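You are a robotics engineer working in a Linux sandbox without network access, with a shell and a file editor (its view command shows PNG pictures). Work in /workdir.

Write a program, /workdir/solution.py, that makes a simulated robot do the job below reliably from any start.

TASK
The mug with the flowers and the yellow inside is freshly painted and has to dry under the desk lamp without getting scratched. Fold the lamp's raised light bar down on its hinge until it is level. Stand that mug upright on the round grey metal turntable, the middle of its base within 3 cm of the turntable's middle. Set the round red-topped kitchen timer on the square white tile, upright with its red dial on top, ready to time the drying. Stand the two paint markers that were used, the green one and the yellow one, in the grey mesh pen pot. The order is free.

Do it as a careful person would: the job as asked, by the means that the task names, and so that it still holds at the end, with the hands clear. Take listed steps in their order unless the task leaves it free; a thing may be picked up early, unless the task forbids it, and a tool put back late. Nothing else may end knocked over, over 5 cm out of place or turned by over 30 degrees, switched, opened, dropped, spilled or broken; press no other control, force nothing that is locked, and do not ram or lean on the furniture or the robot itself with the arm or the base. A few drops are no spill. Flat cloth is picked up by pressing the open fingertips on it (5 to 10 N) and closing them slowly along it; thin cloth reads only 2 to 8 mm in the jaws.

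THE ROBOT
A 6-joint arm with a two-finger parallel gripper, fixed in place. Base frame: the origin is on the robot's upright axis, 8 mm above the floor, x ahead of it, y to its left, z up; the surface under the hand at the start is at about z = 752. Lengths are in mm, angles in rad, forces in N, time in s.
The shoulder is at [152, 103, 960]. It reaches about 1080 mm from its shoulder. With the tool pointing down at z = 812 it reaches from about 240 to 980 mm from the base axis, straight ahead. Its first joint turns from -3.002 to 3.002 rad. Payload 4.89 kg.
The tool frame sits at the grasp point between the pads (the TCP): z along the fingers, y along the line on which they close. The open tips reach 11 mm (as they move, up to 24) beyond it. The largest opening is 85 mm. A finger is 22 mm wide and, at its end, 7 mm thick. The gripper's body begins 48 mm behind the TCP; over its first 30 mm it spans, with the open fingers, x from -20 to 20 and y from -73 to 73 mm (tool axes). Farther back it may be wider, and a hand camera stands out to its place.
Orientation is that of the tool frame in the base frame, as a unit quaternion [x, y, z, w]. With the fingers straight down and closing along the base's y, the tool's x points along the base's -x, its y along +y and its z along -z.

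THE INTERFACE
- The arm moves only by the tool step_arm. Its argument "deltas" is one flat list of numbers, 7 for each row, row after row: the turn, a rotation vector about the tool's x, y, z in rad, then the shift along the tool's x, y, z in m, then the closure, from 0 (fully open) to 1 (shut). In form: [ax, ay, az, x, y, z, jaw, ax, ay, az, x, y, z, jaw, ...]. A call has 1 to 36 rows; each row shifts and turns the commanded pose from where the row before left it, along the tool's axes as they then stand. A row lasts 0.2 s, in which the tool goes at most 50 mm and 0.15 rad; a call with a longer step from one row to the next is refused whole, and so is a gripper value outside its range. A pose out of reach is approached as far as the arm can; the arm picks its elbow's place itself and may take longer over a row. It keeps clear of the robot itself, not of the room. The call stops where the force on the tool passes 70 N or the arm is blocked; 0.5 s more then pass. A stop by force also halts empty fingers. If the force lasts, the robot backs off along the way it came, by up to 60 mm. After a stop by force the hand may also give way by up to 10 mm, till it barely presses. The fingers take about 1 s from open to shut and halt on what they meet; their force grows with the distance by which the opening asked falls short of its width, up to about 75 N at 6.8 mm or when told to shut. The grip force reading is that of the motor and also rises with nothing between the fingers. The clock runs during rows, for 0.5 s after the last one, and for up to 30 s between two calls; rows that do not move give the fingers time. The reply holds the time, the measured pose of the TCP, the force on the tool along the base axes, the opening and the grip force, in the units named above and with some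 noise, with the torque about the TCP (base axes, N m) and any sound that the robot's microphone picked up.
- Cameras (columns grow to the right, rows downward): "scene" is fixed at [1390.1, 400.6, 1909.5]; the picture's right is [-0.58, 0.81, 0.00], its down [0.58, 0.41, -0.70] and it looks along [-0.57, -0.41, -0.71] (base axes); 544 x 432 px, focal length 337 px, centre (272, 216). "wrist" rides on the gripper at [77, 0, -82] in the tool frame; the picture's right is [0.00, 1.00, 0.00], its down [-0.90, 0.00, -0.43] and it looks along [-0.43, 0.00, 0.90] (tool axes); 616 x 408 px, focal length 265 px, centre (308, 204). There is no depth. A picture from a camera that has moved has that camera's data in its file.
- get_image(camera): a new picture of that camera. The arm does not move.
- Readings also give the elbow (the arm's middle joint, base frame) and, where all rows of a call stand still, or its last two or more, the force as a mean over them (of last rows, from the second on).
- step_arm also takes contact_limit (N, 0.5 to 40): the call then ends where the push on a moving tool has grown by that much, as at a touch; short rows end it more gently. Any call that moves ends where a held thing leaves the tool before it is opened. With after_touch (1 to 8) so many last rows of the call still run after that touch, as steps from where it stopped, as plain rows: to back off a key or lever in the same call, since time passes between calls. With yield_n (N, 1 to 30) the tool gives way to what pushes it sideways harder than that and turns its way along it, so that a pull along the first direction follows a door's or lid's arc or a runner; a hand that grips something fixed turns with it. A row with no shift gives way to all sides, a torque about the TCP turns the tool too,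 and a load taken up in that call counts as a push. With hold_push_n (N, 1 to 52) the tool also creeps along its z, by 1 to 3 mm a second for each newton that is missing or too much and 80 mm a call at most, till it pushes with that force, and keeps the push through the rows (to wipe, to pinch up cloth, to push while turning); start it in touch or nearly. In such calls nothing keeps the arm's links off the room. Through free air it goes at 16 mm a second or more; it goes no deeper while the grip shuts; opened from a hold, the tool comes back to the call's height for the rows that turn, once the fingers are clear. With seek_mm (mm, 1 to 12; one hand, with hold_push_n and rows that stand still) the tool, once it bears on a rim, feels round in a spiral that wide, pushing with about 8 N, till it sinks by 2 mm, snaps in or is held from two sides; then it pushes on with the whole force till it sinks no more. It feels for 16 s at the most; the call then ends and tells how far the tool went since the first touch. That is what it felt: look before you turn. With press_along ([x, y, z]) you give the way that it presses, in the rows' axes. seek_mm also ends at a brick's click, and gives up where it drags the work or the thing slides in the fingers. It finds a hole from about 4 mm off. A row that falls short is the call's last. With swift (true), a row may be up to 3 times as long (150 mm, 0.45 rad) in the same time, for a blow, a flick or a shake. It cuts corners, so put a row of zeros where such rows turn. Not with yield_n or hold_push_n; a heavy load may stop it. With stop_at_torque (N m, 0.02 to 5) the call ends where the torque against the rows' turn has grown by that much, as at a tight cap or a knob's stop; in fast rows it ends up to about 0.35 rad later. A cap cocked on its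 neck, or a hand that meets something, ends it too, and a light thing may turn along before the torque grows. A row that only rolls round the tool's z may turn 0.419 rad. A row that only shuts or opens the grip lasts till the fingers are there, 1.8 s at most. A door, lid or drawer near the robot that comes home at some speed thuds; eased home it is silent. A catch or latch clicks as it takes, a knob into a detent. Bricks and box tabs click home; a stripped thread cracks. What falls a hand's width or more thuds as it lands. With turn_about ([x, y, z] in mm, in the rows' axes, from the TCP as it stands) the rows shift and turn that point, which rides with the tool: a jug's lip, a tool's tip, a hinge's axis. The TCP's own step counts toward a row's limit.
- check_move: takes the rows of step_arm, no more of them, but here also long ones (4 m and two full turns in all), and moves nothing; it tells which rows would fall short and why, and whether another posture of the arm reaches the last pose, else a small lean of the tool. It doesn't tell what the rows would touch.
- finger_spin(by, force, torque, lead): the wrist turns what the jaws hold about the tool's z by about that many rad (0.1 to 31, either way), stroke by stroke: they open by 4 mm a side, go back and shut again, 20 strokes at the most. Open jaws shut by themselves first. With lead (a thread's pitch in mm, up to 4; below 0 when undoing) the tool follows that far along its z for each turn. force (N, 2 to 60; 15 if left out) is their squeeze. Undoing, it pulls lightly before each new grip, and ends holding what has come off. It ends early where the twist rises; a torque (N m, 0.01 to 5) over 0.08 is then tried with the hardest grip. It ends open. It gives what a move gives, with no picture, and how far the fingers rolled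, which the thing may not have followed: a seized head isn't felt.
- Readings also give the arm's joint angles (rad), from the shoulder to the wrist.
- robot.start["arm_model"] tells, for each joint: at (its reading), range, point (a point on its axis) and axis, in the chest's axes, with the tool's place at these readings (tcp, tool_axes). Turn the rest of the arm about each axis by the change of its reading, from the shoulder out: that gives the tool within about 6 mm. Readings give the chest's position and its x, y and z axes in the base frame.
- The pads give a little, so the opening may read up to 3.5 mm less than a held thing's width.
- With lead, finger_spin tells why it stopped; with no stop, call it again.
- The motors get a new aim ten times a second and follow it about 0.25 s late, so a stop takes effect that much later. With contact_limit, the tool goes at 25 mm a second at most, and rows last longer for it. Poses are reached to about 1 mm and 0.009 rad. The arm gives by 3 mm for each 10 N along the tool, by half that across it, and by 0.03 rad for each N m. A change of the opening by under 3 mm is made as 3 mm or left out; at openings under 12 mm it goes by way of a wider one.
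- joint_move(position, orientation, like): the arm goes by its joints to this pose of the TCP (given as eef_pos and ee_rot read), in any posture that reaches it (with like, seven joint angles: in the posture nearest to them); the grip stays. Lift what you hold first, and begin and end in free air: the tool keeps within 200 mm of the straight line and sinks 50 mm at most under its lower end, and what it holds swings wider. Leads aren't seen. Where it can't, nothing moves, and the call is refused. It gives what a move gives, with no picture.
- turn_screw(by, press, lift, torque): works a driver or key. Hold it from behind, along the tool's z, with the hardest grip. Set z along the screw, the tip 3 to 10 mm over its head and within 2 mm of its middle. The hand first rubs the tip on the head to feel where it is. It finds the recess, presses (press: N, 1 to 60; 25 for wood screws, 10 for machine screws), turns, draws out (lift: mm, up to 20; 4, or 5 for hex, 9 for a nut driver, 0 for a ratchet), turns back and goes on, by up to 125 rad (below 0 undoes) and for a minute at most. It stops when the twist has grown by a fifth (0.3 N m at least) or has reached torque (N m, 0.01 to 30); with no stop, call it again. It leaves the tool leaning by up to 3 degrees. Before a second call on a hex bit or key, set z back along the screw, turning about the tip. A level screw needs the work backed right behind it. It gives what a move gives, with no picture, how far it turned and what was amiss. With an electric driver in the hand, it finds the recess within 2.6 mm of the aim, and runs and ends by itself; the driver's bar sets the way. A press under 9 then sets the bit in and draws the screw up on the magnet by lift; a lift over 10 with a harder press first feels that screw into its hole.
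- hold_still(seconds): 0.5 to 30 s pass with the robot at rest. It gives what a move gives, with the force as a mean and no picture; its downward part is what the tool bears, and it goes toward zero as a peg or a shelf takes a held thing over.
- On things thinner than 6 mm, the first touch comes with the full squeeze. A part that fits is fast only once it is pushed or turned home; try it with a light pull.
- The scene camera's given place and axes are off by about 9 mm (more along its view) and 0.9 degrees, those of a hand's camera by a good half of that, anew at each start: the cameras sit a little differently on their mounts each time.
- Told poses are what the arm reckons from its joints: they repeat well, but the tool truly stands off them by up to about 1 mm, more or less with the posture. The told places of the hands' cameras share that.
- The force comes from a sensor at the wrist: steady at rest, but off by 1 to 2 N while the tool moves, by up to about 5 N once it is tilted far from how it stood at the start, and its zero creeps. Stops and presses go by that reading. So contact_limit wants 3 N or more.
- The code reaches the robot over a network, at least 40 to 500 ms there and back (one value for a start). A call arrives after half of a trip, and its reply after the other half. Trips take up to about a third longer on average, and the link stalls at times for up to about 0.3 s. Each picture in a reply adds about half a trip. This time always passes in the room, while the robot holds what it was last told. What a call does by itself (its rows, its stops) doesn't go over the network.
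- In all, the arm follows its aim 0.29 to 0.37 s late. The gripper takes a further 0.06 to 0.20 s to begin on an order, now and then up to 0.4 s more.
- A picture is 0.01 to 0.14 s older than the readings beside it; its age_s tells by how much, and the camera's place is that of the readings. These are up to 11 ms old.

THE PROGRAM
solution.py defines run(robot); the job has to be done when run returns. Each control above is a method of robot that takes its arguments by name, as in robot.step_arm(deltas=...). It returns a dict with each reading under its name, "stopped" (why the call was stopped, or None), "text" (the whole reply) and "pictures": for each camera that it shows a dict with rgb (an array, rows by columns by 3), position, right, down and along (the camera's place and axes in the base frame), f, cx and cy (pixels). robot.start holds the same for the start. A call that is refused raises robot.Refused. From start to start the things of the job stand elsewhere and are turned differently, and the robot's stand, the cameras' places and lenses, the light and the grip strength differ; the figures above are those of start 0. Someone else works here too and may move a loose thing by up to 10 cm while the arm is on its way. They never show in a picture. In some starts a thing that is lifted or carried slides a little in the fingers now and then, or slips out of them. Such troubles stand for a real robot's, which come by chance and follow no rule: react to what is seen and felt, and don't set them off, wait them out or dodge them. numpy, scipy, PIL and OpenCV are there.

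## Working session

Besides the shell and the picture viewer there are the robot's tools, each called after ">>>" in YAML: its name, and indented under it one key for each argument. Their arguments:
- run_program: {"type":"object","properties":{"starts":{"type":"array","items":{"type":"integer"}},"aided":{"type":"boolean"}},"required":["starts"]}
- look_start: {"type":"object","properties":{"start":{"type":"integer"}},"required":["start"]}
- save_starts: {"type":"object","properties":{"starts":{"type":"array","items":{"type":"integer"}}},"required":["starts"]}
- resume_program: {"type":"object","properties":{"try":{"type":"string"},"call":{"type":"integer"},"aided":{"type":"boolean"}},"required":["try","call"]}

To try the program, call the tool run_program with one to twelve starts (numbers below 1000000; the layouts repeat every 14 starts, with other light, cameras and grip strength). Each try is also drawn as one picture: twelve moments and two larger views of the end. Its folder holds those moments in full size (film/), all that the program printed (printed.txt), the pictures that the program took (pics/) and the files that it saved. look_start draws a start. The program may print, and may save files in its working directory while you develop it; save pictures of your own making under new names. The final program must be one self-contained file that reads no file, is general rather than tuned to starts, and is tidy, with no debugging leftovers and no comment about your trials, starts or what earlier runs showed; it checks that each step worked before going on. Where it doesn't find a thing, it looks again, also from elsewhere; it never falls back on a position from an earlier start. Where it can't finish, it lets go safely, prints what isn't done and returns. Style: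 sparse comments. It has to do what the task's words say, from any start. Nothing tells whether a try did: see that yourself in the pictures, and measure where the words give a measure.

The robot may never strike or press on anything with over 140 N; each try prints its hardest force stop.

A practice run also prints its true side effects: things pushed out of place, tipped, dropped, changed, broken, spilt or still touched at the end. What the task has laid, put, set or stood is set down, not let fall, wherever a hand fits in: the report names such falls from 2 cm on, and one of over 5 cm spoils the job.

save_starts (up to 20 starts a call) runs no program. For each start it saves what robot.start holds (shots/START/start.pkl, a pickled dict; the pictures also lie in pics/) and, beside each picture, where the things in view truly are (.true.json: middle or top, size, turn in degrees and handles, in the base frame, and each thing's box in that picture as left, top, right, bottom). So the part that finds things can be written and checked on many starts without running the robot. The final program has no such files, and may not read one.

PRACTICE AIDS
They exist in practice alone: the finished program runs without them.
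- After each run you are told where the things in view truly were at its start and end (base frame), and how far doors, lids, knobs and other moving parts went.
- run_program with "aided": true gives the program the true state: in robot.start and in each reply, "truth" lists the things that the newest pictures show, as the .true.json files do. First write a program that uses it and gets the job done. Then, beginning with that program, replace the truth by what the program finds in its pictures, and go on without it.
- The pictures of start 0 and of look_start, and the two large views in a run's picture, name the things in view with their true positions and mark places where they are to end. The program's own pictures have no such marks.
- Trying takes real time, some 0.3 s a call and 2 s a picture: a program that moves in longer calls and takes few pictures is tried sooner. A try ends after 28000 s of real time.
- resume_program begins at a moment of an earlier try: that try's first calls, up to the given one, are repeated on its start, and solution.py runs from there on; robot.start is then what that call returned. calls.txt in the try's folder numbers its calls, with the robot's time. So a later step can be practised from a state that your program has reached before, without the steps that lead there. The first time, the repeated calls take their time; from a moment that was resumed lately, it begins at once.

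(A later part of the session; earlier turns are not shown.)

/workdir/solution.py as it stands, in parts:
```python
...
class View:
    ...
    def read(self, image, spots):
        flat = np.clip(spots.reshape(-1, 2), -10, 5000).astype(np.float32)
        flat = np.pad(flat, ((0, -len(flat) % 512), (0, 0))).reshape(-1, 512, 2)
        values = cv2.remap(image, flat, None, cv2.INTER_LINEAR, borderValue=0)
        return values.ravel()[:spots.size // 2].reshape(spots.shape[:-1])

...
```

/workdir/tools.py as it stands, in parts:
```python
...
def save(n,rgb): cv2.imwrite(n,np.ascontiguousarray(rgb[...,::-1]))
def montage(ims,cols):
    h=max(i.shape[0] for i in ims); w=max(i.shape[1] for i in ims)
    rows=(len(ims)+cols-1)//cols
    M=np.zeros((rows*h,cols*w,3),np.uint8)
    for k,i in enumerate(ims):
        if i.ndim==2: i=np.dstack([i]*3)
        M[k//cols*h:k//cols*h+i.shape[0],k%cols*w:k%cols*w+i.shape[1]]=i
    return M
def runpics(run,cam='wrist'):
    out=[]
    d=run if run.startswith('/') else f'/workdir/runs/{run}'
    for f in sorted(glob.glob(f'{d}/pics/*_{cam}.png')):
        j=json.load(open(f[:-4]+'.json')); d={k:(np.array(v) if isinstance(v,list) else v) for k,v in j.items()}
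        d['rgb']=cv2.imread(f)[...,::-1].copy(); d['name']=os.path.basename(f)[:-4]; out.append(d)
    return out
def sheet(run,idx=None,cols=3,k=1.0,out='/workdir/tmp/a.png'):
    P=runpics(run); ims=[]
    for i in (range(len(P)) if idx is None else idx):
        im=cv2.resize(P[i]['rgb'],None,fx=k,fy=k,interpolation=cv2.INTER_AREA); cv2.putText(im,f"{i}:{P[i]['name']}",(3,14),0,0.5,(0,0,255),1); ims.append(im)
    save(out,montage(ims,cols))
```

View /workdir/tmp/a.png

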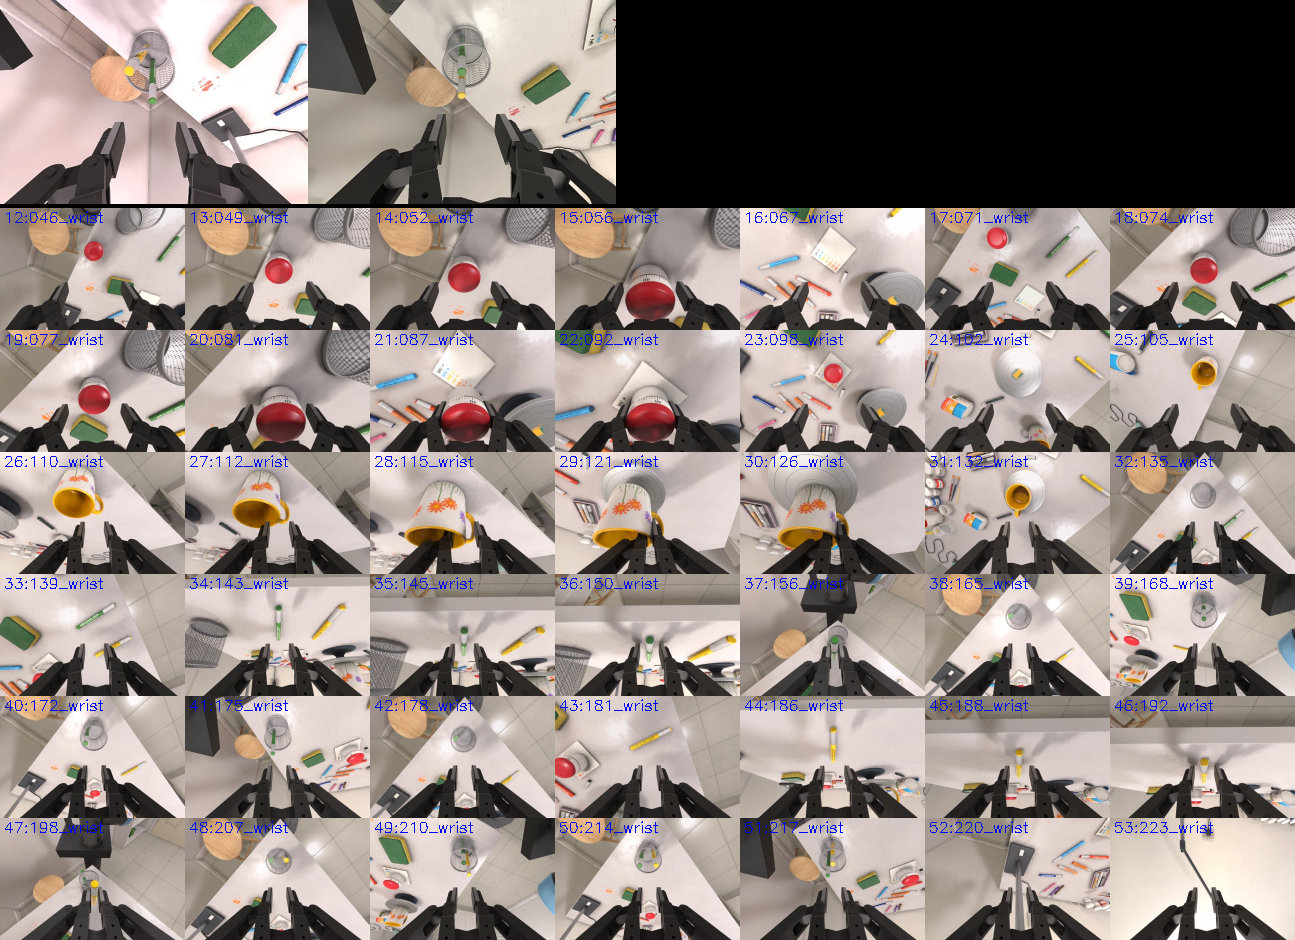

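>>> run_program:
  starts: [4012,4013,4014,4015,4016,4017,4018,4019,4020,4021,4022,4023]

```text
start 4012: the program ran to its end; ended at 434 s after 235 calls; force stops 0; side effects: none; picture: runs/045_start4012/film.png
truly, at the start (base frame, mm): light bar of the lamp middle [763.0, -426.0, 1294.0], turned to 60.0 degrees (shut 0.0, open 60.0); daisy mug middle [794.0, 303.0, 813.0], turned -142.0 degrees; middle of the banding wheel top [929.0, 69.0, 827.0], turned -142.0 degrees; kitchen timer middle [498.0, -244.0, 783.0], turned -105.0 degrees; test tile middle [745.0, -16.0, 768.0], turned -104.0 degrees; new green paint marker middle [562.0, 49.0, 772.0], turned -142.0 degrees; pen pot middle [380.0, -106.0, 814.0], turned 99.0 degrees; yellow paint marker middle [656.0, 124.0, 772.0], turned -142.0 degrees
truly, at the end (base frame, mm): light bar of the lamp middle [828.0, -374.0, 1151.0], turned to 0.2 degrees (shut 0.0, open 60.0); daisy mug middle [945.0, 91.0, 875.0], turned -117.0 degrees; middle of the banding wheel top [929.0, 69.0, 827.0], turned -140.0 degrees; kitchen timer middle [746.0, -16.0, 789.0], turned -80.0 degrees; test tile middle [745.0, -16.0, 768.0], turned -104.0 degrees; new green paint marker middle [379.0, -127.0, 831.0], turned -76.0 degrees; pen pot middle [380.0, -106.0, 814.0], turned 99.0 degrees; yellow paint marker middle [376.0, -84.0, 831.0], turned -93.0 degrees
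truly, parts that move: light bar of the lamp turns from 0 (shut) to 60 (open) degrees: 60 at the start, 0.2 to 60 on the way, 0.2 at the end; dial turns from 0 (shut) to 355 (open) degrees: 0 at the start, 0 to 0.1 on the way, 0.1 at the end; wheel head turns from 0 (shut) to 360 (open) degrees: -0 at the start, -0 to 2 on the way, 2 at the end; lamp switch turns from -10 (shut) to 10 (open) degrees: 10 at the start, 10 to 10 on the way, 10 at the end
Done.

start 4013: the program ran to its end; ended at 416 s after 242 calls; force stops 0; side effects: none; picture: runs/045_start4013/film.png
truly, at the start (base frame, mm): light bar of the lamp middle [767.0, -324.0, 1297.0], turned to 60.0 degrees (shut 0.0, open 60.0); daisy mug middle [853.0, 495.0, 817.0], turned -134.0 degrees; middle of the banding wheel top [864.0, 189.0, 831.0], turned -134.0 degrees; kitchen timer middle [685.0, -193.0, 786.0], turned 140.0 degrees; test tile middle [703.0, 64.0, 772.0], turned -39.0 degrees; new green paint marker middle [503.0, 119.0, 775.0], turned -134.0 degrees; pen pot middle [403.0, 3.0, 818.0], turned -83.0 degrees; yellow paint marker middle [586.0, 206.0, 775.0], turned -134.0 degrees
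truly, at the end (base frame, mm): light bar of the lamp middle [824.0, -262.0, 1154.0], turned to -0.0 degrees (shut 0.0, open 60.0); daisy mug middle [875.0, 211.0, 879.0], turned -108.0 degrees; kitchen timer middle [704.0, 64.0, 792.0], turned 161.0 degrees; test tile middle [703.0, 64.0, 772.0], turned -39.0 degrees; new green paint marker middle [396.0, 23.0, 835.0], turned -86.0 degrees; pen pot middle [403.0, 3.0, 818.0], turned -83.0 degrees; yellow paint marker middle [399.0, -20.0, 835.0], turned -85.0 degrees
truly, parts that move: light bar of the lamp turns from 0 (shut) to 60 (open) degrees: 60 at the start, -0 to 60 on the way, -0 at the end; dial turns from 0 (shut) to 355 (open) degrees: 0 at the start, 0 to 0.2 on the way, 0.2 at the end; lamp switch turns from -10 (shut) to 10 (open) degrees: 10 at the start, 10 to 10 on the way, 10 at the end; wheel head turns from 0 (shut) to 360 (open) degrees: -0 at the start, -0.1 to -0 on the way, -0 at the end
Done.

start 4014: the program ran to its end; ended at 406 s after 235 calls; force stops 0; side effects: none; picture: runs/045_start4014/film.png
truly, at the start (base frame, mm): light bar of the lamp middle [777.0, -299.0, 1289.0], turned to 60.0 degrees (shut 0.0, open 60.0); daisy mug middle [841.0, 534.0, 809.0], turned -134.0 degrees; middle of the banding wheel top [873.0, 214.0, 823.0], turned -134.0 degrees; kitchen timer middle [448.0, -129.0, 778.0], turned 22.0 degrees; test tile middle [743.0, 34.0, 764.0], turned -126.0 degrees; new green paint marker middle [513.0, 144.0, 767.0], turned -134.0 degrees; pen pot middle [387.0, 13.0, 810.0], turned -85.0 degrees; yellow paint marker middle [595.0, 230.0, 767.0], turned -134.0 degrees
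truly, at the end (base frame, mm): light bar of the lamp middle [833.0, -238.0, 1146.0], turned to -0.0 degrees (shut 0.0, open 60.0); daisy mug middle [881.0, 239.0, 871.0], turned -103.0 degrees; kitchen timer middle [744.0, 34.0, 784.0], turned 41.0 degrees; test tile middle [743.0, 34.0, 764.0], turned -126.0 degrees; new green paint marker middle [366.0, 23.0, 827.0], turned -87.0 degrees; pen pot middle [387.0, 13.0, 810.0], turned -85.0 degrees; yellow paint marker middle [380.0, -10.0, 827.0], turned -86.0 degrees
truly, parts that move: light bar of the lamp turns from 0 (shut) to 60 (open) degrees: 60 at the start, -0 to 60 on the way, -0 at the end; dial turns from 0 (shut) to 355 (open) degrees: 0 at the start, 0 to 0 on the way, 0 at the end; lamp switch turns from -10 (shut) to 10 (open) degrees: 10 at the start, 10 to 10 on the way, 10 at the end; wheel head turns from 0 (shut) to 360 (open) degrees: -0 at the start, -0 to 5.1 on the way, 5.1 at the end
Done.

start 4015: the program ran to its end; ended at 374 s after 234 calls; force stops 0; side effects: none; picture: runs/045_start4015/film.png
truly, at the start (base frame, mm): light bar of the lamp middle [802.0, -272.0, 1279.0], turned to 60.0 degrees (shut 0.0, open 60.0); daisy mug middle [925.0, 446.0, 799.0], turned -131.0 degrees; middle of the banding wheel top [871.0, 245.0, 813.0], turned -131.0 degrees; kitchen timer middle [499.0, -126.0, 768.0], turned 6.0 degrees; test tile middle [717.0, 126.0, 754.0], turned -54.0 degrees; new green paint marker middle [515.0, 156.0, 757.0], turned -131.0 degrees; pen pot middle [485.0, 41.0, 800.0], turned 25.0 degrees; yellow paint marker middle [593.0, 247.0, 757.0], turned -131.0 degrees
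truly, at the end (base frame, mm): light bar of the lamp middle [856.0, -208.0, 1136.0], turned to 0.1 degrees (shut 0.0, open 60.0); daisy mug middle [881.0, 269.0, 861.0], turned -109.0 degrees; kitchen timer middle [717.0, 126.0, 774.0], turned 30.0 degrees; test tile middle [717.0, 126.0, 754.0], turned -54.0 degrees; new green paint marker middle [478.0, 61.0, 817.0], turned -90.0 degrees; pen pot middle [485.0, 41.0, 800.0], turned 25.0 degrees; yellow paint marker middle [477.0, 18.0, 817.0], turned -89.0 degrees
truly, parts that move: light bar of the lamp turns from 0 (shut) to 60 (open) degrees: 60 at the start, 0.1 to 60 on the way, 0.1 at the end; dial turns from 0 (shut) to 355 (open) degrees: 0 at the start, 0 to 0 on the way, 0 at the end; lamp switch turns from -10 (shut) to 10 (open) degrees: 10 at the start, 10 to 10 on the way, 10 at the end; wheel head turns from 0 (shut) to 360 (open) degrees: -0 at the start, -0.4 to -0 on the way, -0.1 at the end
Done.

start 4016: the program ran to its end; ended at 437 s after 234 calls; force stops 0; side effects: none; picture: runs/045_start4016/film.png
truly, at the start (base frame, mm): light bar of the lamp middle [762.0, -351.0, 1290.0], turned to 60.0 degrees (shut 0.0, open 60.0); daisy mug middle [846.0, 415.0, 809.0], turned -137.0 degrees; middle of the banding wheel top [892.0, 155.0, 823.0], turned -137.0 degrees; kitchen timer middle [643.0, -280.0, 779.0], turned -55.0 degrees; test tile middle [721.0, -6.0, 764.0], turned 33.0 degrees; new green paint marker middle [528.0, 108.0, 768.0], turned -137.0 degrees; pen pot middle [525.0, -44.0, 810.0], turned -95.0 degrees; yellow paint marker middle [616.0, 189.0, 768.0], turned -137.0 degrees
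truly, at the end (base frame, mm): light bar of the lamp middle [824.0, -294.0, 1147.0], turned to -0.0 degrees (shut 0.0, open 60.0); daisy mug middle [907.0, 176.0, 871.0], turned -117.0 degrees; middle of the banding wheel top [892.0, 155.0, 823.0], turned -138.0 degrees; kitchen timer middle [721.0, -6.0, 785.0], turned -23.0 degrees; test tile middle [721.0, -6.0, 764.0], turned 33.0 degrees; new green paint marker middle [511.0, -26.0, 827.0], turned -79.0 degrees; pen pot middle [525.0, -44.0, 810.0], turned -95.0 degrees; yellow paint marker middle [529.0, -68.0, 827.0], turned -62.0 degrees
truly, parts that move: light bar of the lamp turns from 0 (shut) to 60 (open) degrees: 60 at the start, -0 to 60 on the way, -0 at the end; dial turns from 0 (shut) to 355 (open) degrees: 0 at the start, 0 to 0.2 on the way, 0.2 at the end; lamp switch turns from -10 (shut) to 10 (open) degrees: 10 at the start, 10 to 10 on the way, 10 at the end; wheel head turns from 0 (shut) to 360 (open) degrees: -0 at the start, -0.7 to -0 on the way, -0.7 at the end
Done.

start 4017: the program ran to its end; ended at 438 s after 253 calls; force stops 0; side effects: none; picture: runs/045_start4017/film.png
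truly, at the start (base frame, mm): light bar of the lamp middle [751.0, -443.0, 1286.0], turned to 60.0 degrees (shut 0.0, open 60.0); daisy mug middle [927.0, 295.0, 805.0], turned -140.0 degrees; middle of the banding wheel top [902.0, 57.0, 819.0], turned -140.0 degrees; kitchen timer middle [584.0, -322.0, 774.0], turned -149.0 degrees; test tile middle [688.0, -60.0, 760.0], turned 63.0 degrees; new green paint marker middle [536.0, 26.0, 763.0], turned -140.0 degrees; pen pot middle [444.0, -211.0, 806.0], turned -53.0 degrees; yellow paint marker middle [627.0, 103.0, 763.0], turned -140.0 degrees
truly, at the end (base frame, mm): light bar of the lamp middle [814.0, -387.0, 1143.0], turned to 0.3 degrees (shut 0.0, open 60.0); daisy mug middle [916.0, 80.0, 867.0], turned -112.0 degrees; middle of the banding wheel top [902.0, 57.0, 819.0], turned -134.0 degrees; kitchen timer middle [688.0, -60.0, 780.0], turned -104.0 degrees; test tile middle [688.0, -60.0, 760.0], turned 63.0 degrees; new green paint marker middle [447.0, -233.0, 823.0], turned -61.0 degrees; pen pot middle [444.0, -211.0, 806.0], turned -53.0 degrees; yellow paint marker middle [428.0, -193.0, 823.0], turned -65.0 degrees
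truly, parts that move: light bar of the lamp turns from 0 (shut) to 60 (open) degrees: 60 at the start, 0.3 to 60 on the way, 0.3 at the end; dial turns from 0 (shut) to 355 (open) degrees: 0 at the start, 0 to 0 on the way, 0 at the end; wheel head turns from 0 (shut) to 360 (open) degrees: -0 at the start, -0 to 6.2 on the way, 6.2 at the end; lamp switch turns from -10 (shut) to 10 (open) degrees: 10 at the start, 10 to 10 on the way, 10 at the end
Trouble: the arm was stopped (stopped in row 3: the held thing left the tool; the commanded pose is now the measured one).
Done.

start 4018: the program ran to its end; ended at 373 s after 234 calls; force stops 0; side effects: none; picture: runs/045_start4018/film.png
truly, at the start (base frame, mm): light bar of the lamp middle [792.0, -369.0, 1280.0], turned to 60.0 degrees (shut 0.0, open 60.0); daisy mug middle [924.0, 400.0, 800.0], turned -136.0 degrees; middle of the banding wheel top [904.0, 141.0, 814.0], turned -136.0 degrees; kitchen timer middle [660.0, -301.0, 769.0], turned -103.0 degrees; test tile middle [743.0, 37.0, 755.0], turned 32.0 degrees; new green paint marker middle [542.0, 82.0, 758.0], turned -136.0 degrees; pen pot middle [464.0, -149.0, 801.0], turned 88.0 degrees; yellow paint marker middle [627.0, 166.0, 758.0], turned -136.0 degrees
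truly, at the end (base frame, mm): light bar of the lamp middle [851.0, -309.0, 1139.0], turned to 0.5 degrees (shut 0.0, open 60.0); daisy mug middle [919.0, 163.0, 862.0], turned -114.0 degrees; kitchen timer middle [744.0, 36.0, 775.0], turned -76.0 degrees; test tile middle [743.0, 37.0, 755.0], turned 32.0 degrees; new green paint marker middle [452.0, -169.0, 818.0], turned -68.0 degrees; pen pot middle [464.0, -149.0, 801.0], turned 88.0 degrees; yellow paint marker middle [451.0, -134.0, 818.0], turned -70.0 degrees
truly, parts that move: light bar of the lamp turns from 0 (shut) to 60 (open) degrees: 60 at the start, 0.5 to 60 on the way, 0.5 at the end; dial turns from 0 (shut) to 355 (open) degrees: 0 at the start, 0 to 0.2 on the way, 0.2 at the end; wheel head turns from 0 (shut) to 360 (open) degrees: -0 at the start, -0.7 to -0 on the way, -0.7 at the end; lamp switch turns from -10 (shut) to 10 (open) degrees: 10 at the start, 10 to 10 on the way, 10 at the end
Done.

start 4019: the program ran to its end; ended at 407 s after 253 calls; force stops 0; side effects: none; picture: runs/045_start4019/film.png
truly, at the start (base frame, mm): light bar of the lamp middle [755.0, -363.0, 1298.0], turned to 60.0 degrees (shut 0.0, open 60.0); daisy mug middle [882.0, 418.0, 818.0], turned -139.0 degrees; middle of the banding wheel top [895.0, 140.0, 832.0], turned -139.0 degrees; kitchen timer middle [477.0, -36.0, 787.0], turned 16.0 degrees; test tile middle [749.0, -28.0, 773.0], turned -131.0 degrees; new green paint marker middle [529.0, 101.0, 776.0], turned -139.0 degrees; pen pot middle [677.0, 64.0, 819.0], turned -58.0 degrees; yellow paint marker middle [619.0, 180.0, 776.0], turned -139.0 degrees
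truly, at the end (base frame, mm): light bar of the lamp middle [817.0, -307.0, 1157.0], turned to 0.8 degrees (shut 0.0, open 60.0); daisy mug middle [907.0, 162.0, 880.0], turned -113.0 degrees; kitchen timer middle [750.0, -28.0, 793.0], turned 27.0 degrees; test tile middle [750.0, -28.0, 773.0], turned -131.0 degrees; new green paint marker middle [675.0, 87.0, 836.0], turned -144.0 degrees; pen pot middle [677.0, 64.0, 819.0], turned -58.0 degrees; yellow paint marker middle [653.0, 65.0, 836.0], turned -161.0 degrees
truly, parts that move: light bar of the lamp turns from 0 (shut) to 60 (open) degrees: 60 at the start, 0.8 to 60 on the way, 0.8 at the end; dial turns from 0 (shut) to 355 (open) degrees: 0 at the start, 0 to 0.1 on the way, 0.1 at the end; lamp switch turns from -10 (shut) to 10 (open) degrees: 10 at the start, 10 to 10 on the way, 10 at the end; wheel head turns from 0 (shut) to 360 (open) degrees: -0 at the start, -0 to 0.5 on the way, 0.5 at the end
Trouble: the arm was stopped (stopped in row 8: the held thing left the tool; the commanded pose is now the measured one).
Done.

start 4020: the program ran to its end; ended at 514 s after 245 calls; force stops 0; side effects: none; picture: runs/045_start4020/film.png
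truly, at the start (base frame, mm): light bar of the lamp middle [788.0, -408.0, 1292.0], turned to 60.0 degrees (shut 0.0, open 60.0); daisy mug middle [980.0, 393.0, 812.0], turned -139.0 degrees; middle of the banding wheel top [930.0, 94.0, 826.0], turned -139.0 degrees; kitchen timer middle [560.0, -308.0, 781.0], turned 59.0 degrees; test tile middle [759.0, -81.0, 767.0], turned -108.0 degrees; new green paint marker middle [565.0, 57.0, 770.0], turned -139.0 degrees; pen pot middle [477.0, 34.0, 813.0], turned -137.0 degrees; yellow paint marker middle [655.0, 136.0, 770.0], turned -139.0 degrees
truly, at the end (base frame, mm): light bar of the lamp middle [850.0, -353.0, 1149.0], turned to -0.0 degrees (shut 0.0, open 60.0); daisy mug middle [944.0, 114.0, 874.0], turned -127.0 degrees; kitchen timer middle [760.0, -80.0, 787.0], turned 82.0 degrees; test tile middle [759.0, -81.0, 767.0], turned -108.0 degrees; pen pot middle [477.0, 34.0, 813.0], turned -137.0 degrees; yellow paint marker middle [469.0, 12.0, 830.0], turned -88.0 degrees
truly, parts that move: light bar of the lamp turns from 0 (shut) to 60 (open) degrees: 60 at the start, -0 to 60 on the way, -0 at the end; dial turns from 0 (shut) to 355 (open) degrees: 0 at the start, 0 to 0.3 on the way, 0.3 at the end; wheel head turns from 0 (shut) to 360 (open) degrees: -0 at the start, -0.6 to -0 on the way, -0.6 at the end; lamp switch turns from -10 (shut) to 10 (open) degrees: 10 at the start, 10 to 10 on the way, 10 at the end
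Done.

start 4021: the program ran to its end; ended at 395 s after 241 calls; force stops 0; side effects: none; picture: runs/045_start4021/film.png
truly, at the start (base frame, mm): light bar of the lamp middle [807.0, -273.0, 1288.0], turned to 60.0 degrees (shut 0.0, open 60.0); daisy mug middle [686.0, 436.0, 807.0], turned -130.0 degrees; middle of the banding wheel top [870.0, 246.0, 821.0], turned -130.0 degrees; kitchen timer middle [490.0, 55.0, 776.0], turned 13.0 degrees; test tile middle [717.0, 91.0, 762.0], turned -137.0 degrees; new green paint marker middle [515.0, 152.0, 765.0], turned -130.0 degrees; pen pot middle [404.0, -29.0, 808.0], turned -140.0 degrees; yellow paint marker middle [592.0, 244.0, 765.0], turned -130.0 degrees
truly, at the end (base frame, mm): light bar of the lamp middle [861.0, -209.0, 1145.0], turned to 0.2 degrees (shut 0.0, open 60.0); daisy mug middle [881.0, 268.0, 869.0], turned -113.0 degrees; kitchen timer middle [717.0, 91.0, 782.0], turned -9.0 degrees; test tile middle [718.0, 91.0, 762.0], turned -137.0 degrees; new green paint marker middle [395.0, -9.0, 825.0], turned -83.0 degrees; pen pot middle [404.0, -29.0, 808.0], turned -140.0 degrees; yellow paint marker middle [400.0, -49.0, 825.0], turned -82.0 degrees
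truly, parts that move: light bar of the lamp turns from 0 (shut) to 60 (open) degrees: 60 at the start, 0.2 to 60 on the way, 0.2 at the end; dial turns from 0 (shut) to 355 (open) degrees: 0 at the start, 0 to 0.1 on the way, 0.1 at the end; lamp switch turns from -10 (shut) to 10 (open) degrees: 10 at the start, 10 to 10 on the way, 10 at the end; wheel head turns from 0 (shut) to 360 (open) degrees: -0 at the start, -1.4 to -0 on the way, -1.4 at the end
Done.

start 4022: the program ran to its end; ended at 452 s after 235 calls; force stops 0; side effects: none; picture: runs/045_start4022/film.png
truly, at the start (base frame, mm): light bar of the lamp middle [748.0, -327.0, 1291.0], turned to 60.0 degrees (shut 0.0, open 60.0); daisy mug middle [754.0, 409.0, 811.0], turned -135.0 degrees; middle of the banding wheel top [860.0, 183.0, 825.0], turned -135.0 degrees; kitchen timer middle [540.0, -238.0, 780.0], turned 33.0 degrees; test tile middle [658.0, 65.0, 766.0], turned 5.0 degrees; new green paint marker middle [497.0, 124.0, 769.0], turned -135.0 degrees; pen pot middle [451.0, 19.0, 812.0], turned 29.0 degrees; yellow paint marker middle [583.0, 208.0, 769.0], turned -135.0 degrees
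truly, at the end (base frame, mm): light bar of the lamp middle [806.0, -268.0, 1148.0], turned to 0.1 degrees (shut 0.0, open 60.0); daisy mug middle [874.0, 199.0, 873.0], turned -118.0 degrees; kitchen timer middle [658.0, 65.0, 786.0], turned 62.0 degrees; test tile middle [658.0, 65.0, 766.0], turned 5.0 degrees; new green paint marker middle [431.0, 32.0, 829.0], turned -87.0 degrees; pen pot middle [451.0, 19.0, 812.0], turned 29.0 degrees; yellow paint marker middle [446.0, -3.0, 829.0], turned -86.0 degrees
truly, parts that move: light bar of the lamp turns from 0 (shut) to 60 (open) degrees: 60 at the start, 0.1 to 60 on the way, 0.1 at the end; dial turns from 0 (shut) to 355 (open) degrees: 0 at the start, 0 to 0 on the way, 0 at the end; lamp switch turns from -10 (shut) to 10 (open) degrees: 10 at the start, 10 to 10 on the way, 10 at the end; wheel head turns from 0 (shut) to 360 (open) degrees: -0 at the start, -2.5 to -0 on the way, -2.5 at the end
Done.

start 4023: the program ran to its end; ended at 387 s after 234 calls; force stops 0; side effects: none; picture: runs/045_start4023/film.png
truly, at the start (base frame, mm): light bar of the lamp middle [756.0, -291.0, 1281.0], turned to 60.0 degrees (shut 0.0, open 60.0); daisy mug middle [874.0, 504.0, 801.0], turned -133.0 degrees; middle of the banding wheel top [844.0, 224.0, 815.0], turned -133.0 degrees; kitchen timer middle [582.0, -281.0, 770.0], turned -47.0 degrees; test tile middle [698.0, 144.0, 756.0], turned 153.0 degrees; new green paint marker middle [484.0, 148.0, 759.0], turned -133.0 degrees; pen pot middle [341.0, 101.0, 802.0], turned -147.0 degrees; yellow paint marker middle [566.0, 236.0, 759.0], turned -133.0 degrees
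truly, at the end (base frame, mm): light bar of the lamp middle [811.0, -230.0, 1139.0], turned to 0.3 degrees (shut 0.0, open 60.0); daisy mug middle [856.0, 246.0, 863.0], turned -115.0 degrees; kitchen timer middle [698.0, 144.0, 776.0], turned -48.0 degrees; test tile middle [698.0, 144.0, 756.0], turned 153.0 degrees; pen pot middle [341.0, 101.0, 802.0], turned -147.0 degrees; yellow paint marker middle [333.0, 80.0, 819.0], turned -94.0 degrees
truly, parts that move: light bar of the lamp turns from 0 (shut) to 60 (open) degrees: 60 at the start, 0.3 to 60 on the way, 0.3 at the end; dial turns from 0 (shut) to 355 (open) degrees: 0 at the start, 0 to 0.3 on the way, 0.3 at the end; lamp switch turns from -10 (shut) to 10 (open) degrees: 10 at the start, 10 to 10 on the way, 10 at the end; wheel head turns from 0 (shut) to 360 (open) degrees: -0 at the start, -1.3 to -0 on the way, -1.3 at the end
Done.
```

```bash
cd /workdir && md5sum solution.py && ls && sed -n 1,80p tools.py && ls -d */ && ls runs 2>/dev/null | tail -30
```

```text
47dc98d7779d48a4ceaf2310b8c0b1f2  solution.py
build.sh
data
dev.py
e1.py
e2.py
e3.py
e4.py
edit.py
final.sh
fuzz.py
fuzzdraw.py
keep.sh
pics
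runs
shots
solution.py
src
src_bak1
src_bak2
src_bak3
start0
t1.py
t10.py
t11.py
t12.py
t13.py
t14.py
t15.py
t16.py
t17.py
t18.py
t19.py
t2.py
t20.py
t21.py
t22.py
t23.py
t24.py
t25.py
t26.py
t27.py
t28.py
t29.py
t3.py
t4.py
t5.py
t6.py
t7.py
t8.py
t9.py
tmp
tools.py
import pickle, json, numpy as np, cv2, glob, os
def load(s):
    return pickle.load(open(f'/workdir/shots/{s}/start.pkl','rb'))
def truth(s):
    T={}
    for c in ('scene','wrist'):
        for t in json.load(open(f'/workdir/shots/{s}/pics/000_{c}.true.json'))['things']:
            T.setdefault(t['name'],t)
    return T
def save(n,rgb): cv2.imwrite(n,np.ascontiguousarray(rgb[...,::-1]))
def montage(ims,cols):
    h=max(i.shape[0] for i in ims); w=max(i.shape[1] for i in ims)
    rows=(len(ims)+cols-1)//cols
    M=np.zeros((rows*h,cols*w,3),np.uint8)
    for k,i in enumerate(ims):
        if i.ndim==2: i=np.dstack([i]*3)
        M[k//cols*h:k//cols*h+i.shape[0],k%cols*w:k%cols*w+i.shape[1]]=i
    return M
def runpics(run,cam='wrist'):
    out=[]
    d=run if run.startswith('/') else f'/workdir/runs/{run}'
    for f in sorted(glob.glob(f'{d}/pics/*_{cam}.png')):
        j=json.load(open(f[:-4]+'.json')); d={k:(np.array(v) if isinstance(v,list) else v) for k,v in j.items()}
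        d['rgb']=cv2.imread(f)[...,::-1].copy(); d['name']=os.path.basename(f)[:-4]; out.append(d)
    return out
def sheet(run,idx=None,cols=3,k=1.0,out='/workdir/tmp/a.png'):
    P=runpics(run); ims=[]
    for i in (range(len(P)) if idx is None else idx):
        im=cv2.resize(P[i]['rgb'],None,fx=k,fy=k,interpolation=cv2.INTER_AREA); cv2.putText(im,f"{i}:{P[i]['name']}",(3,14),0,0.5,(0,0,255),1); ims.append(im)
    save(out,montage(ims,cols))
data/
pics/
runs/
shots/
src/
src_bak1/
src_bak2/
src_bak3/
start0/
tmp/
041_start3012
041_start3014
041_start3016
041_start3020
042_start2004
043_start2004
044_start4000
044_start4001
044_start4002
044_start4003
044_start4004
044_start4005
044_start4006
044_start4007
044_start4008
044_start4009
044_start4010
044_start4011
045_start4012
045_start4013
045_start4014
045_start4015
045_start4016
045_start4017
045_start4018
045_start4019
045_start4020
045_start4021
045_start4022
045_start4023
```

```bash
cd /workdir && for s in 4017 4019 4020 4023; do echo "== $s"; ls runs/045_start$s; cat runs/045_start$s/printed.txt; done; python3 -c "
from tools import *
ims=[]
for s in (4020,4023):
    P=runpics(f'045_start{s}')
    print(s,len(P))
    for i in (-6,-5,-4):
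        im=P[i]['rgb'].copy(); cv2.putText(im,f'{s} {i} '+P[i]['name'],(3,14),0,0.5,(0,0,255),1); ims.append(im)
save('tmp/a.png',montage(ims,3))
"
```

```text
== 4017
calls.txt
film
film.png
pics
printed.txt
solution.py
Trouble: the arm was stopped (stopped in row 3: the held thing left the tool; the commanded pose is now the measured one).
Done.
== 4019
calls.txt
film
film.png
pics
printed.txt
solution.py
Trouble: the arm was stopped (stopped in row 8: the held thing left the tool; the commanded pose is now the measured one).
Done.
== 4020
calls.txt
film
film.png
pics
printed.txt
solution.py
Done.
== 4023
calls.txt
film
film.png
pics
printed.txt
solution.py
Done.
4020 69
4023 67
```

View /workdir/tmp/a.png

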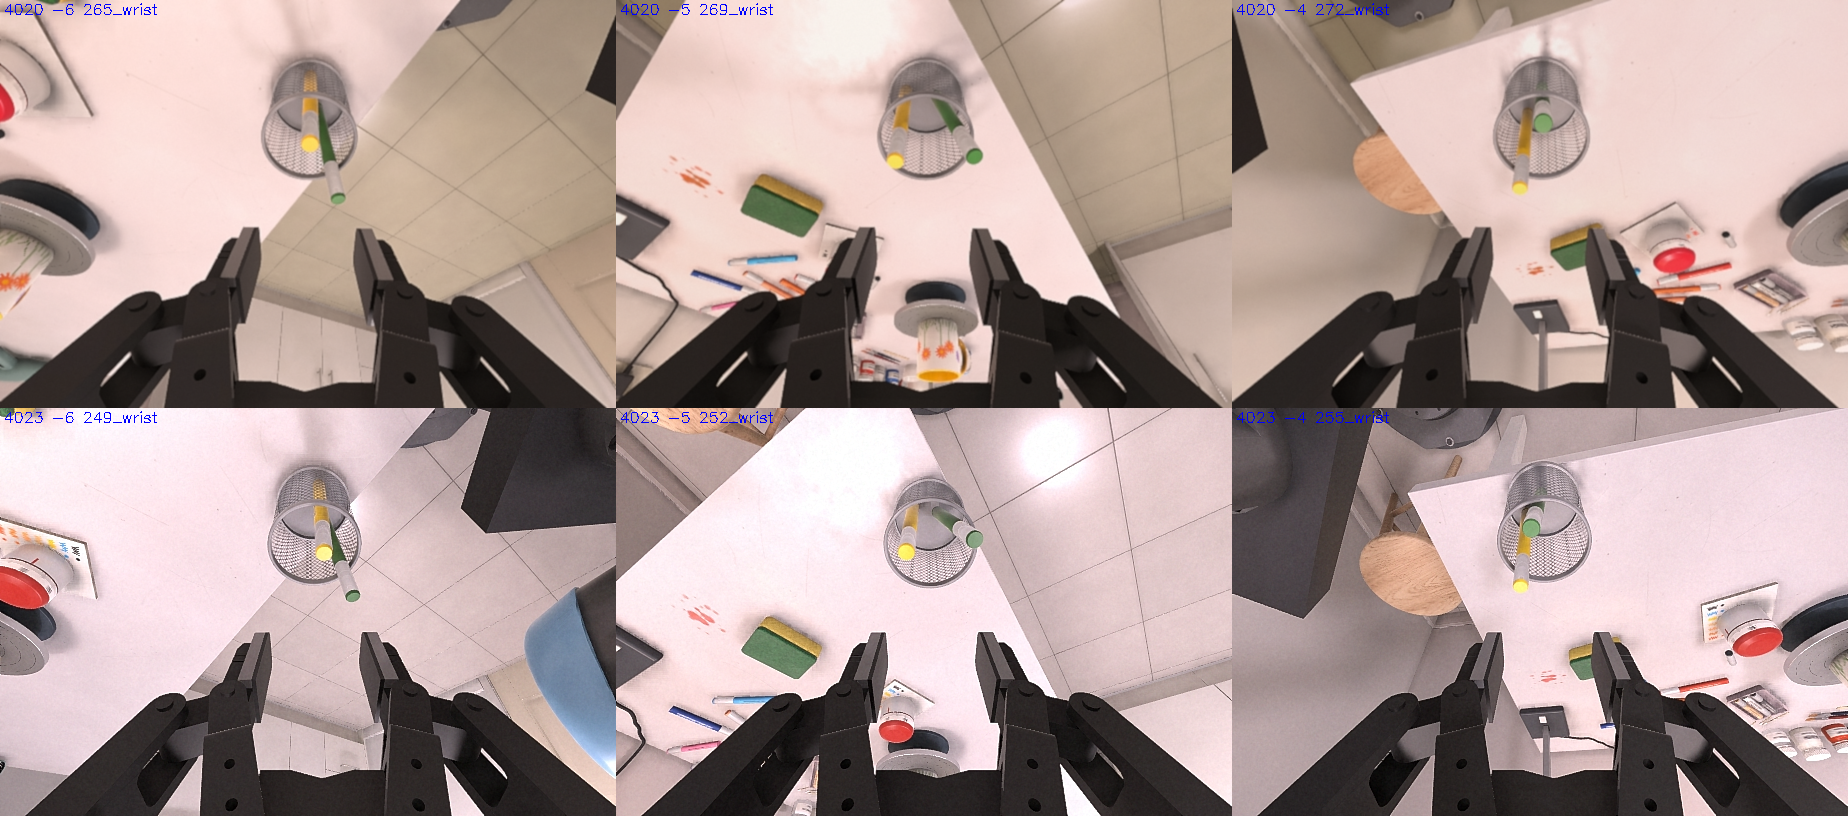

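```bash
cd /workdir && for s in 4017 4019; do echo "== $s"; grep -n -i "left the tool\|thud" runs/045_start$s/calls.txt | cut -c1-300; head -3 runs/045_start$s/calls.txt | cut -c1-300; done; python3 -c "
from tools import *
for s,o in ((4017,'a'),(4019,'b')):
    n=len(runpics(f'045_start{s}')); print(n)
    sheet(f'045_start{s}',range(12,n),cols=8,k=0.38,out=f'/workdir/tmp/{o}.png')
"
```

```text
== 4017
1 0.3 s check_move
2 3.5 s step_arm
3 3.7 s get_image
== 4019
1 0.2 s check_move
2 3.2 s step_arm
3 3.2 s get_image
72
72
```

View /workdir/tmp/a.png

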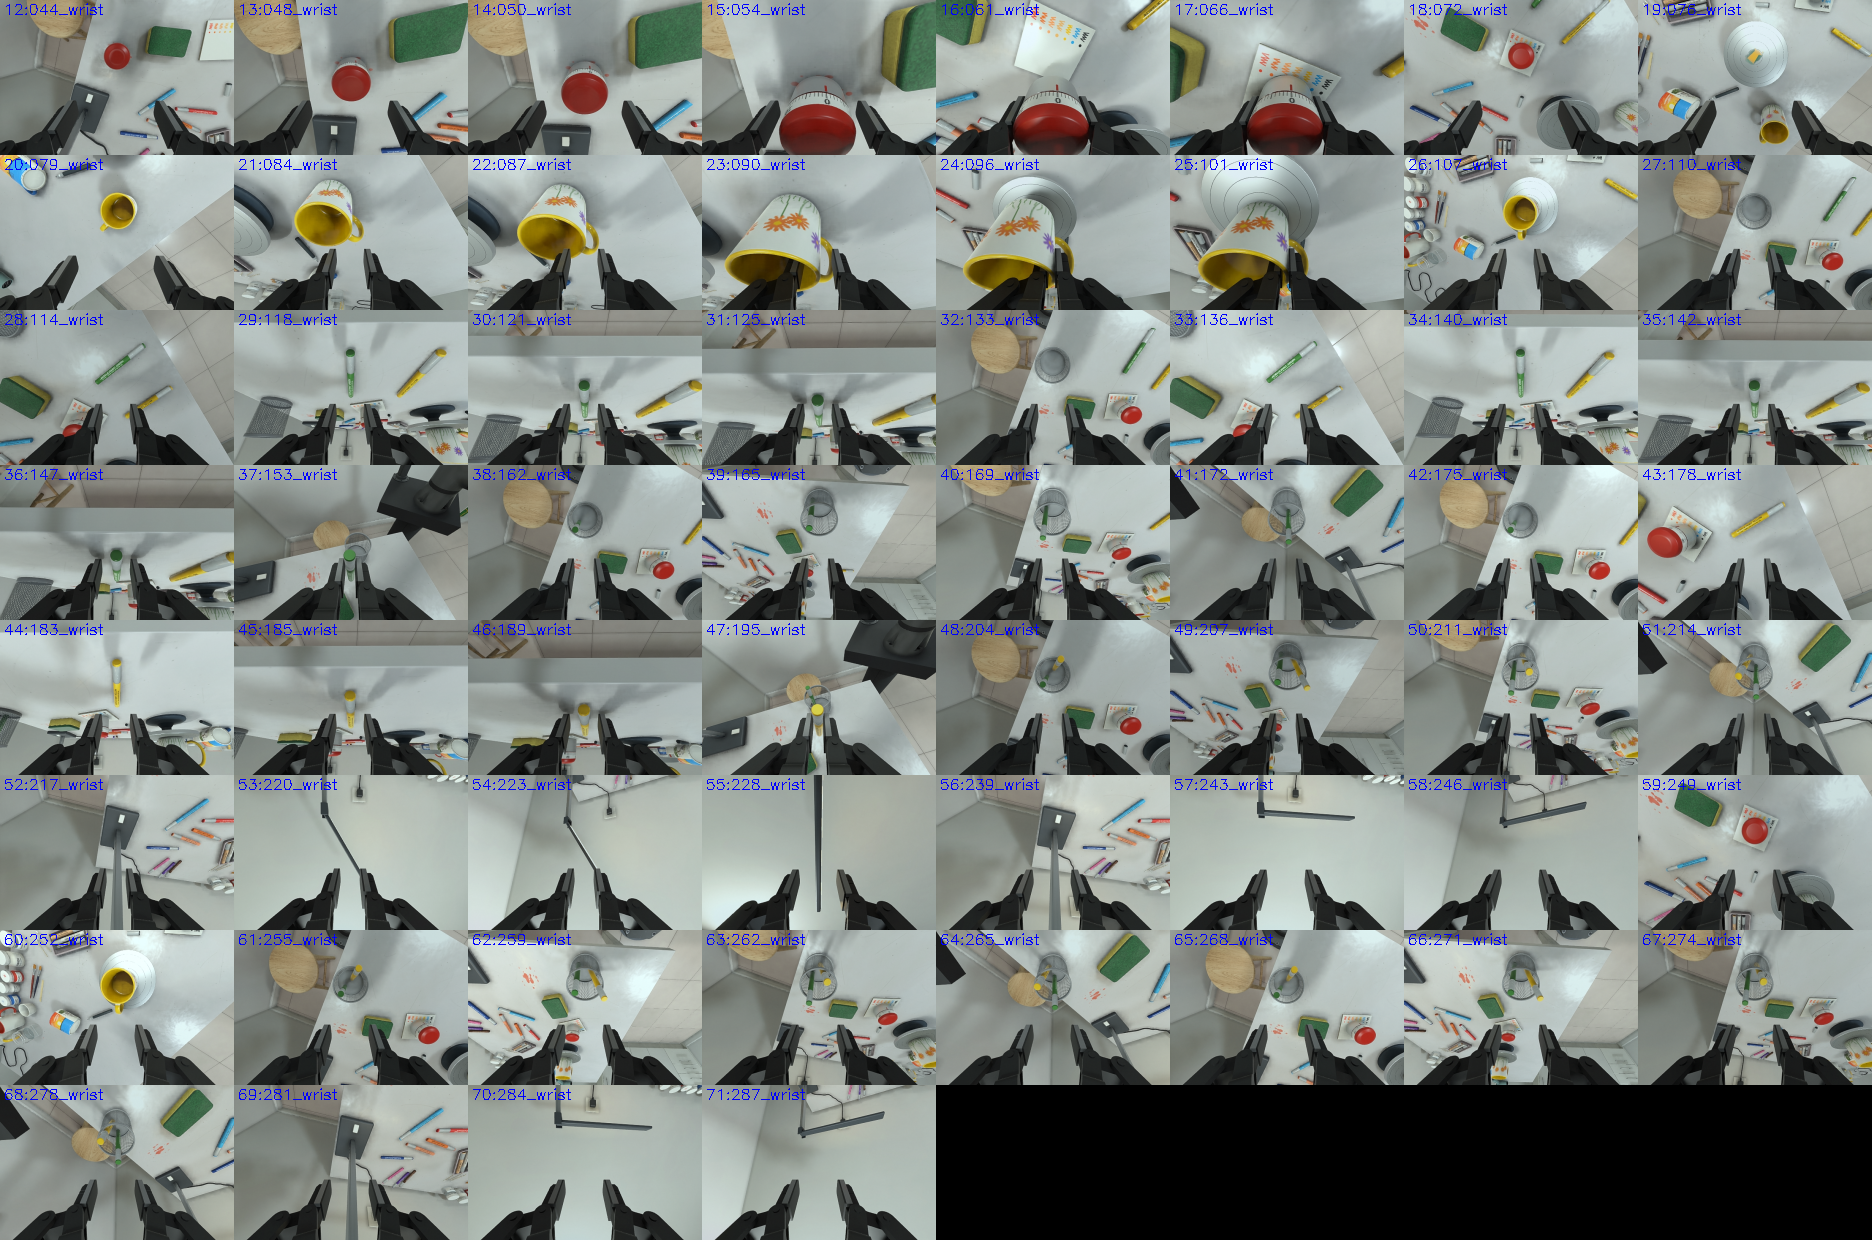

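View /workdir/tmp/b.png

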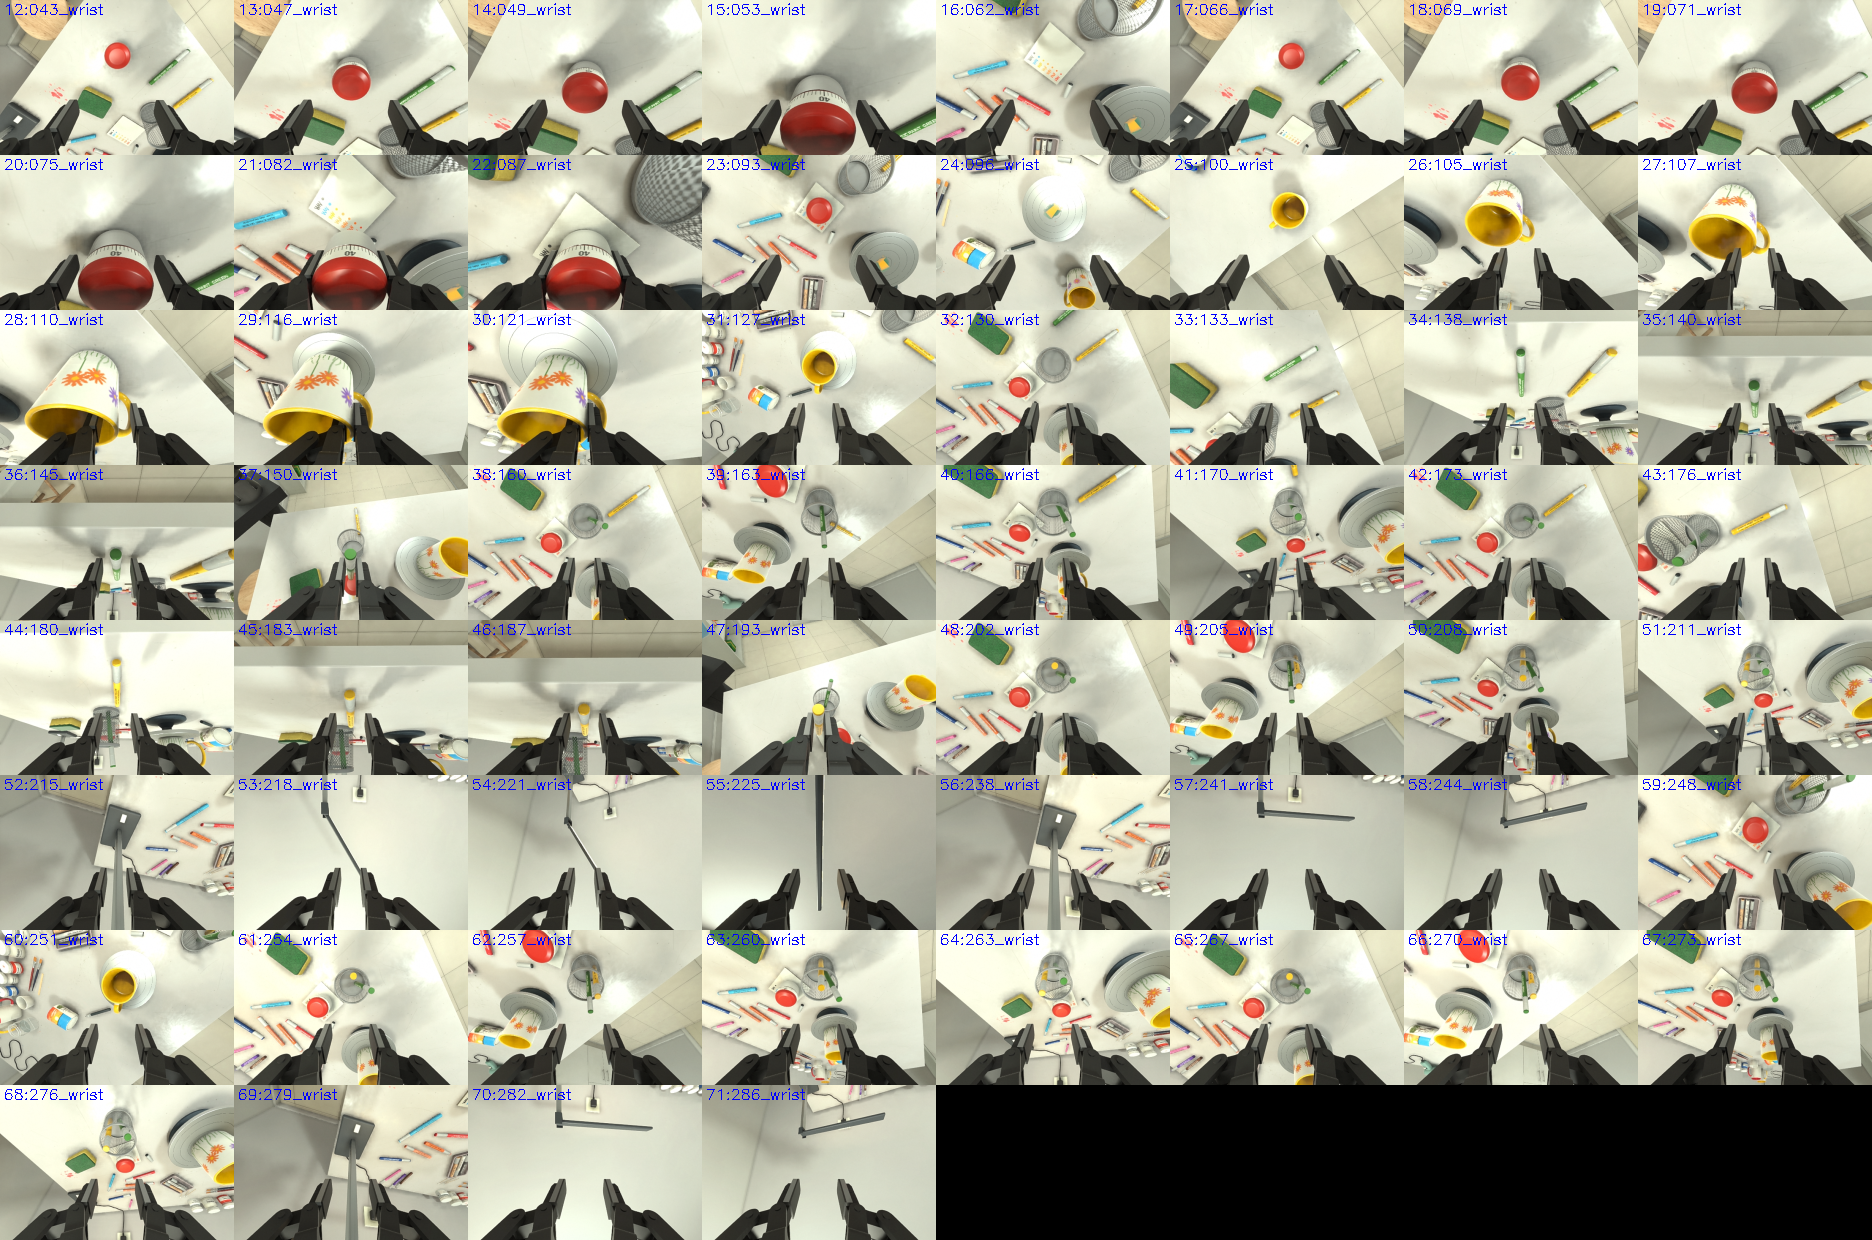

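```bash
cd /workdir && md5sum solution.py runs/04[45]_*/solution.py | cut -d' ' -f1 | sort | uniq -c; grep -n "open(\|truth\|imwrite\|pickle" solution.py; python3 -c "
import ast; ast.parse(open('solution.py').read())
from tools import *
ims=[]
for d in sorted(glob.glob('runs/04[45]_*')):
    P=runpics(os.path.basename(d)); im=P[-12]['rgb'][20:280,180:440].copy()
    cv2.putText(im,d[-4:],(3,14),0,0.5,(0,0,255),1); ims.append(im)
save('tmp/a.png',montage(ims,6))
"
```

```text
     25 47dc98d7779d48a4ceaf2310b8c0b1f2
```

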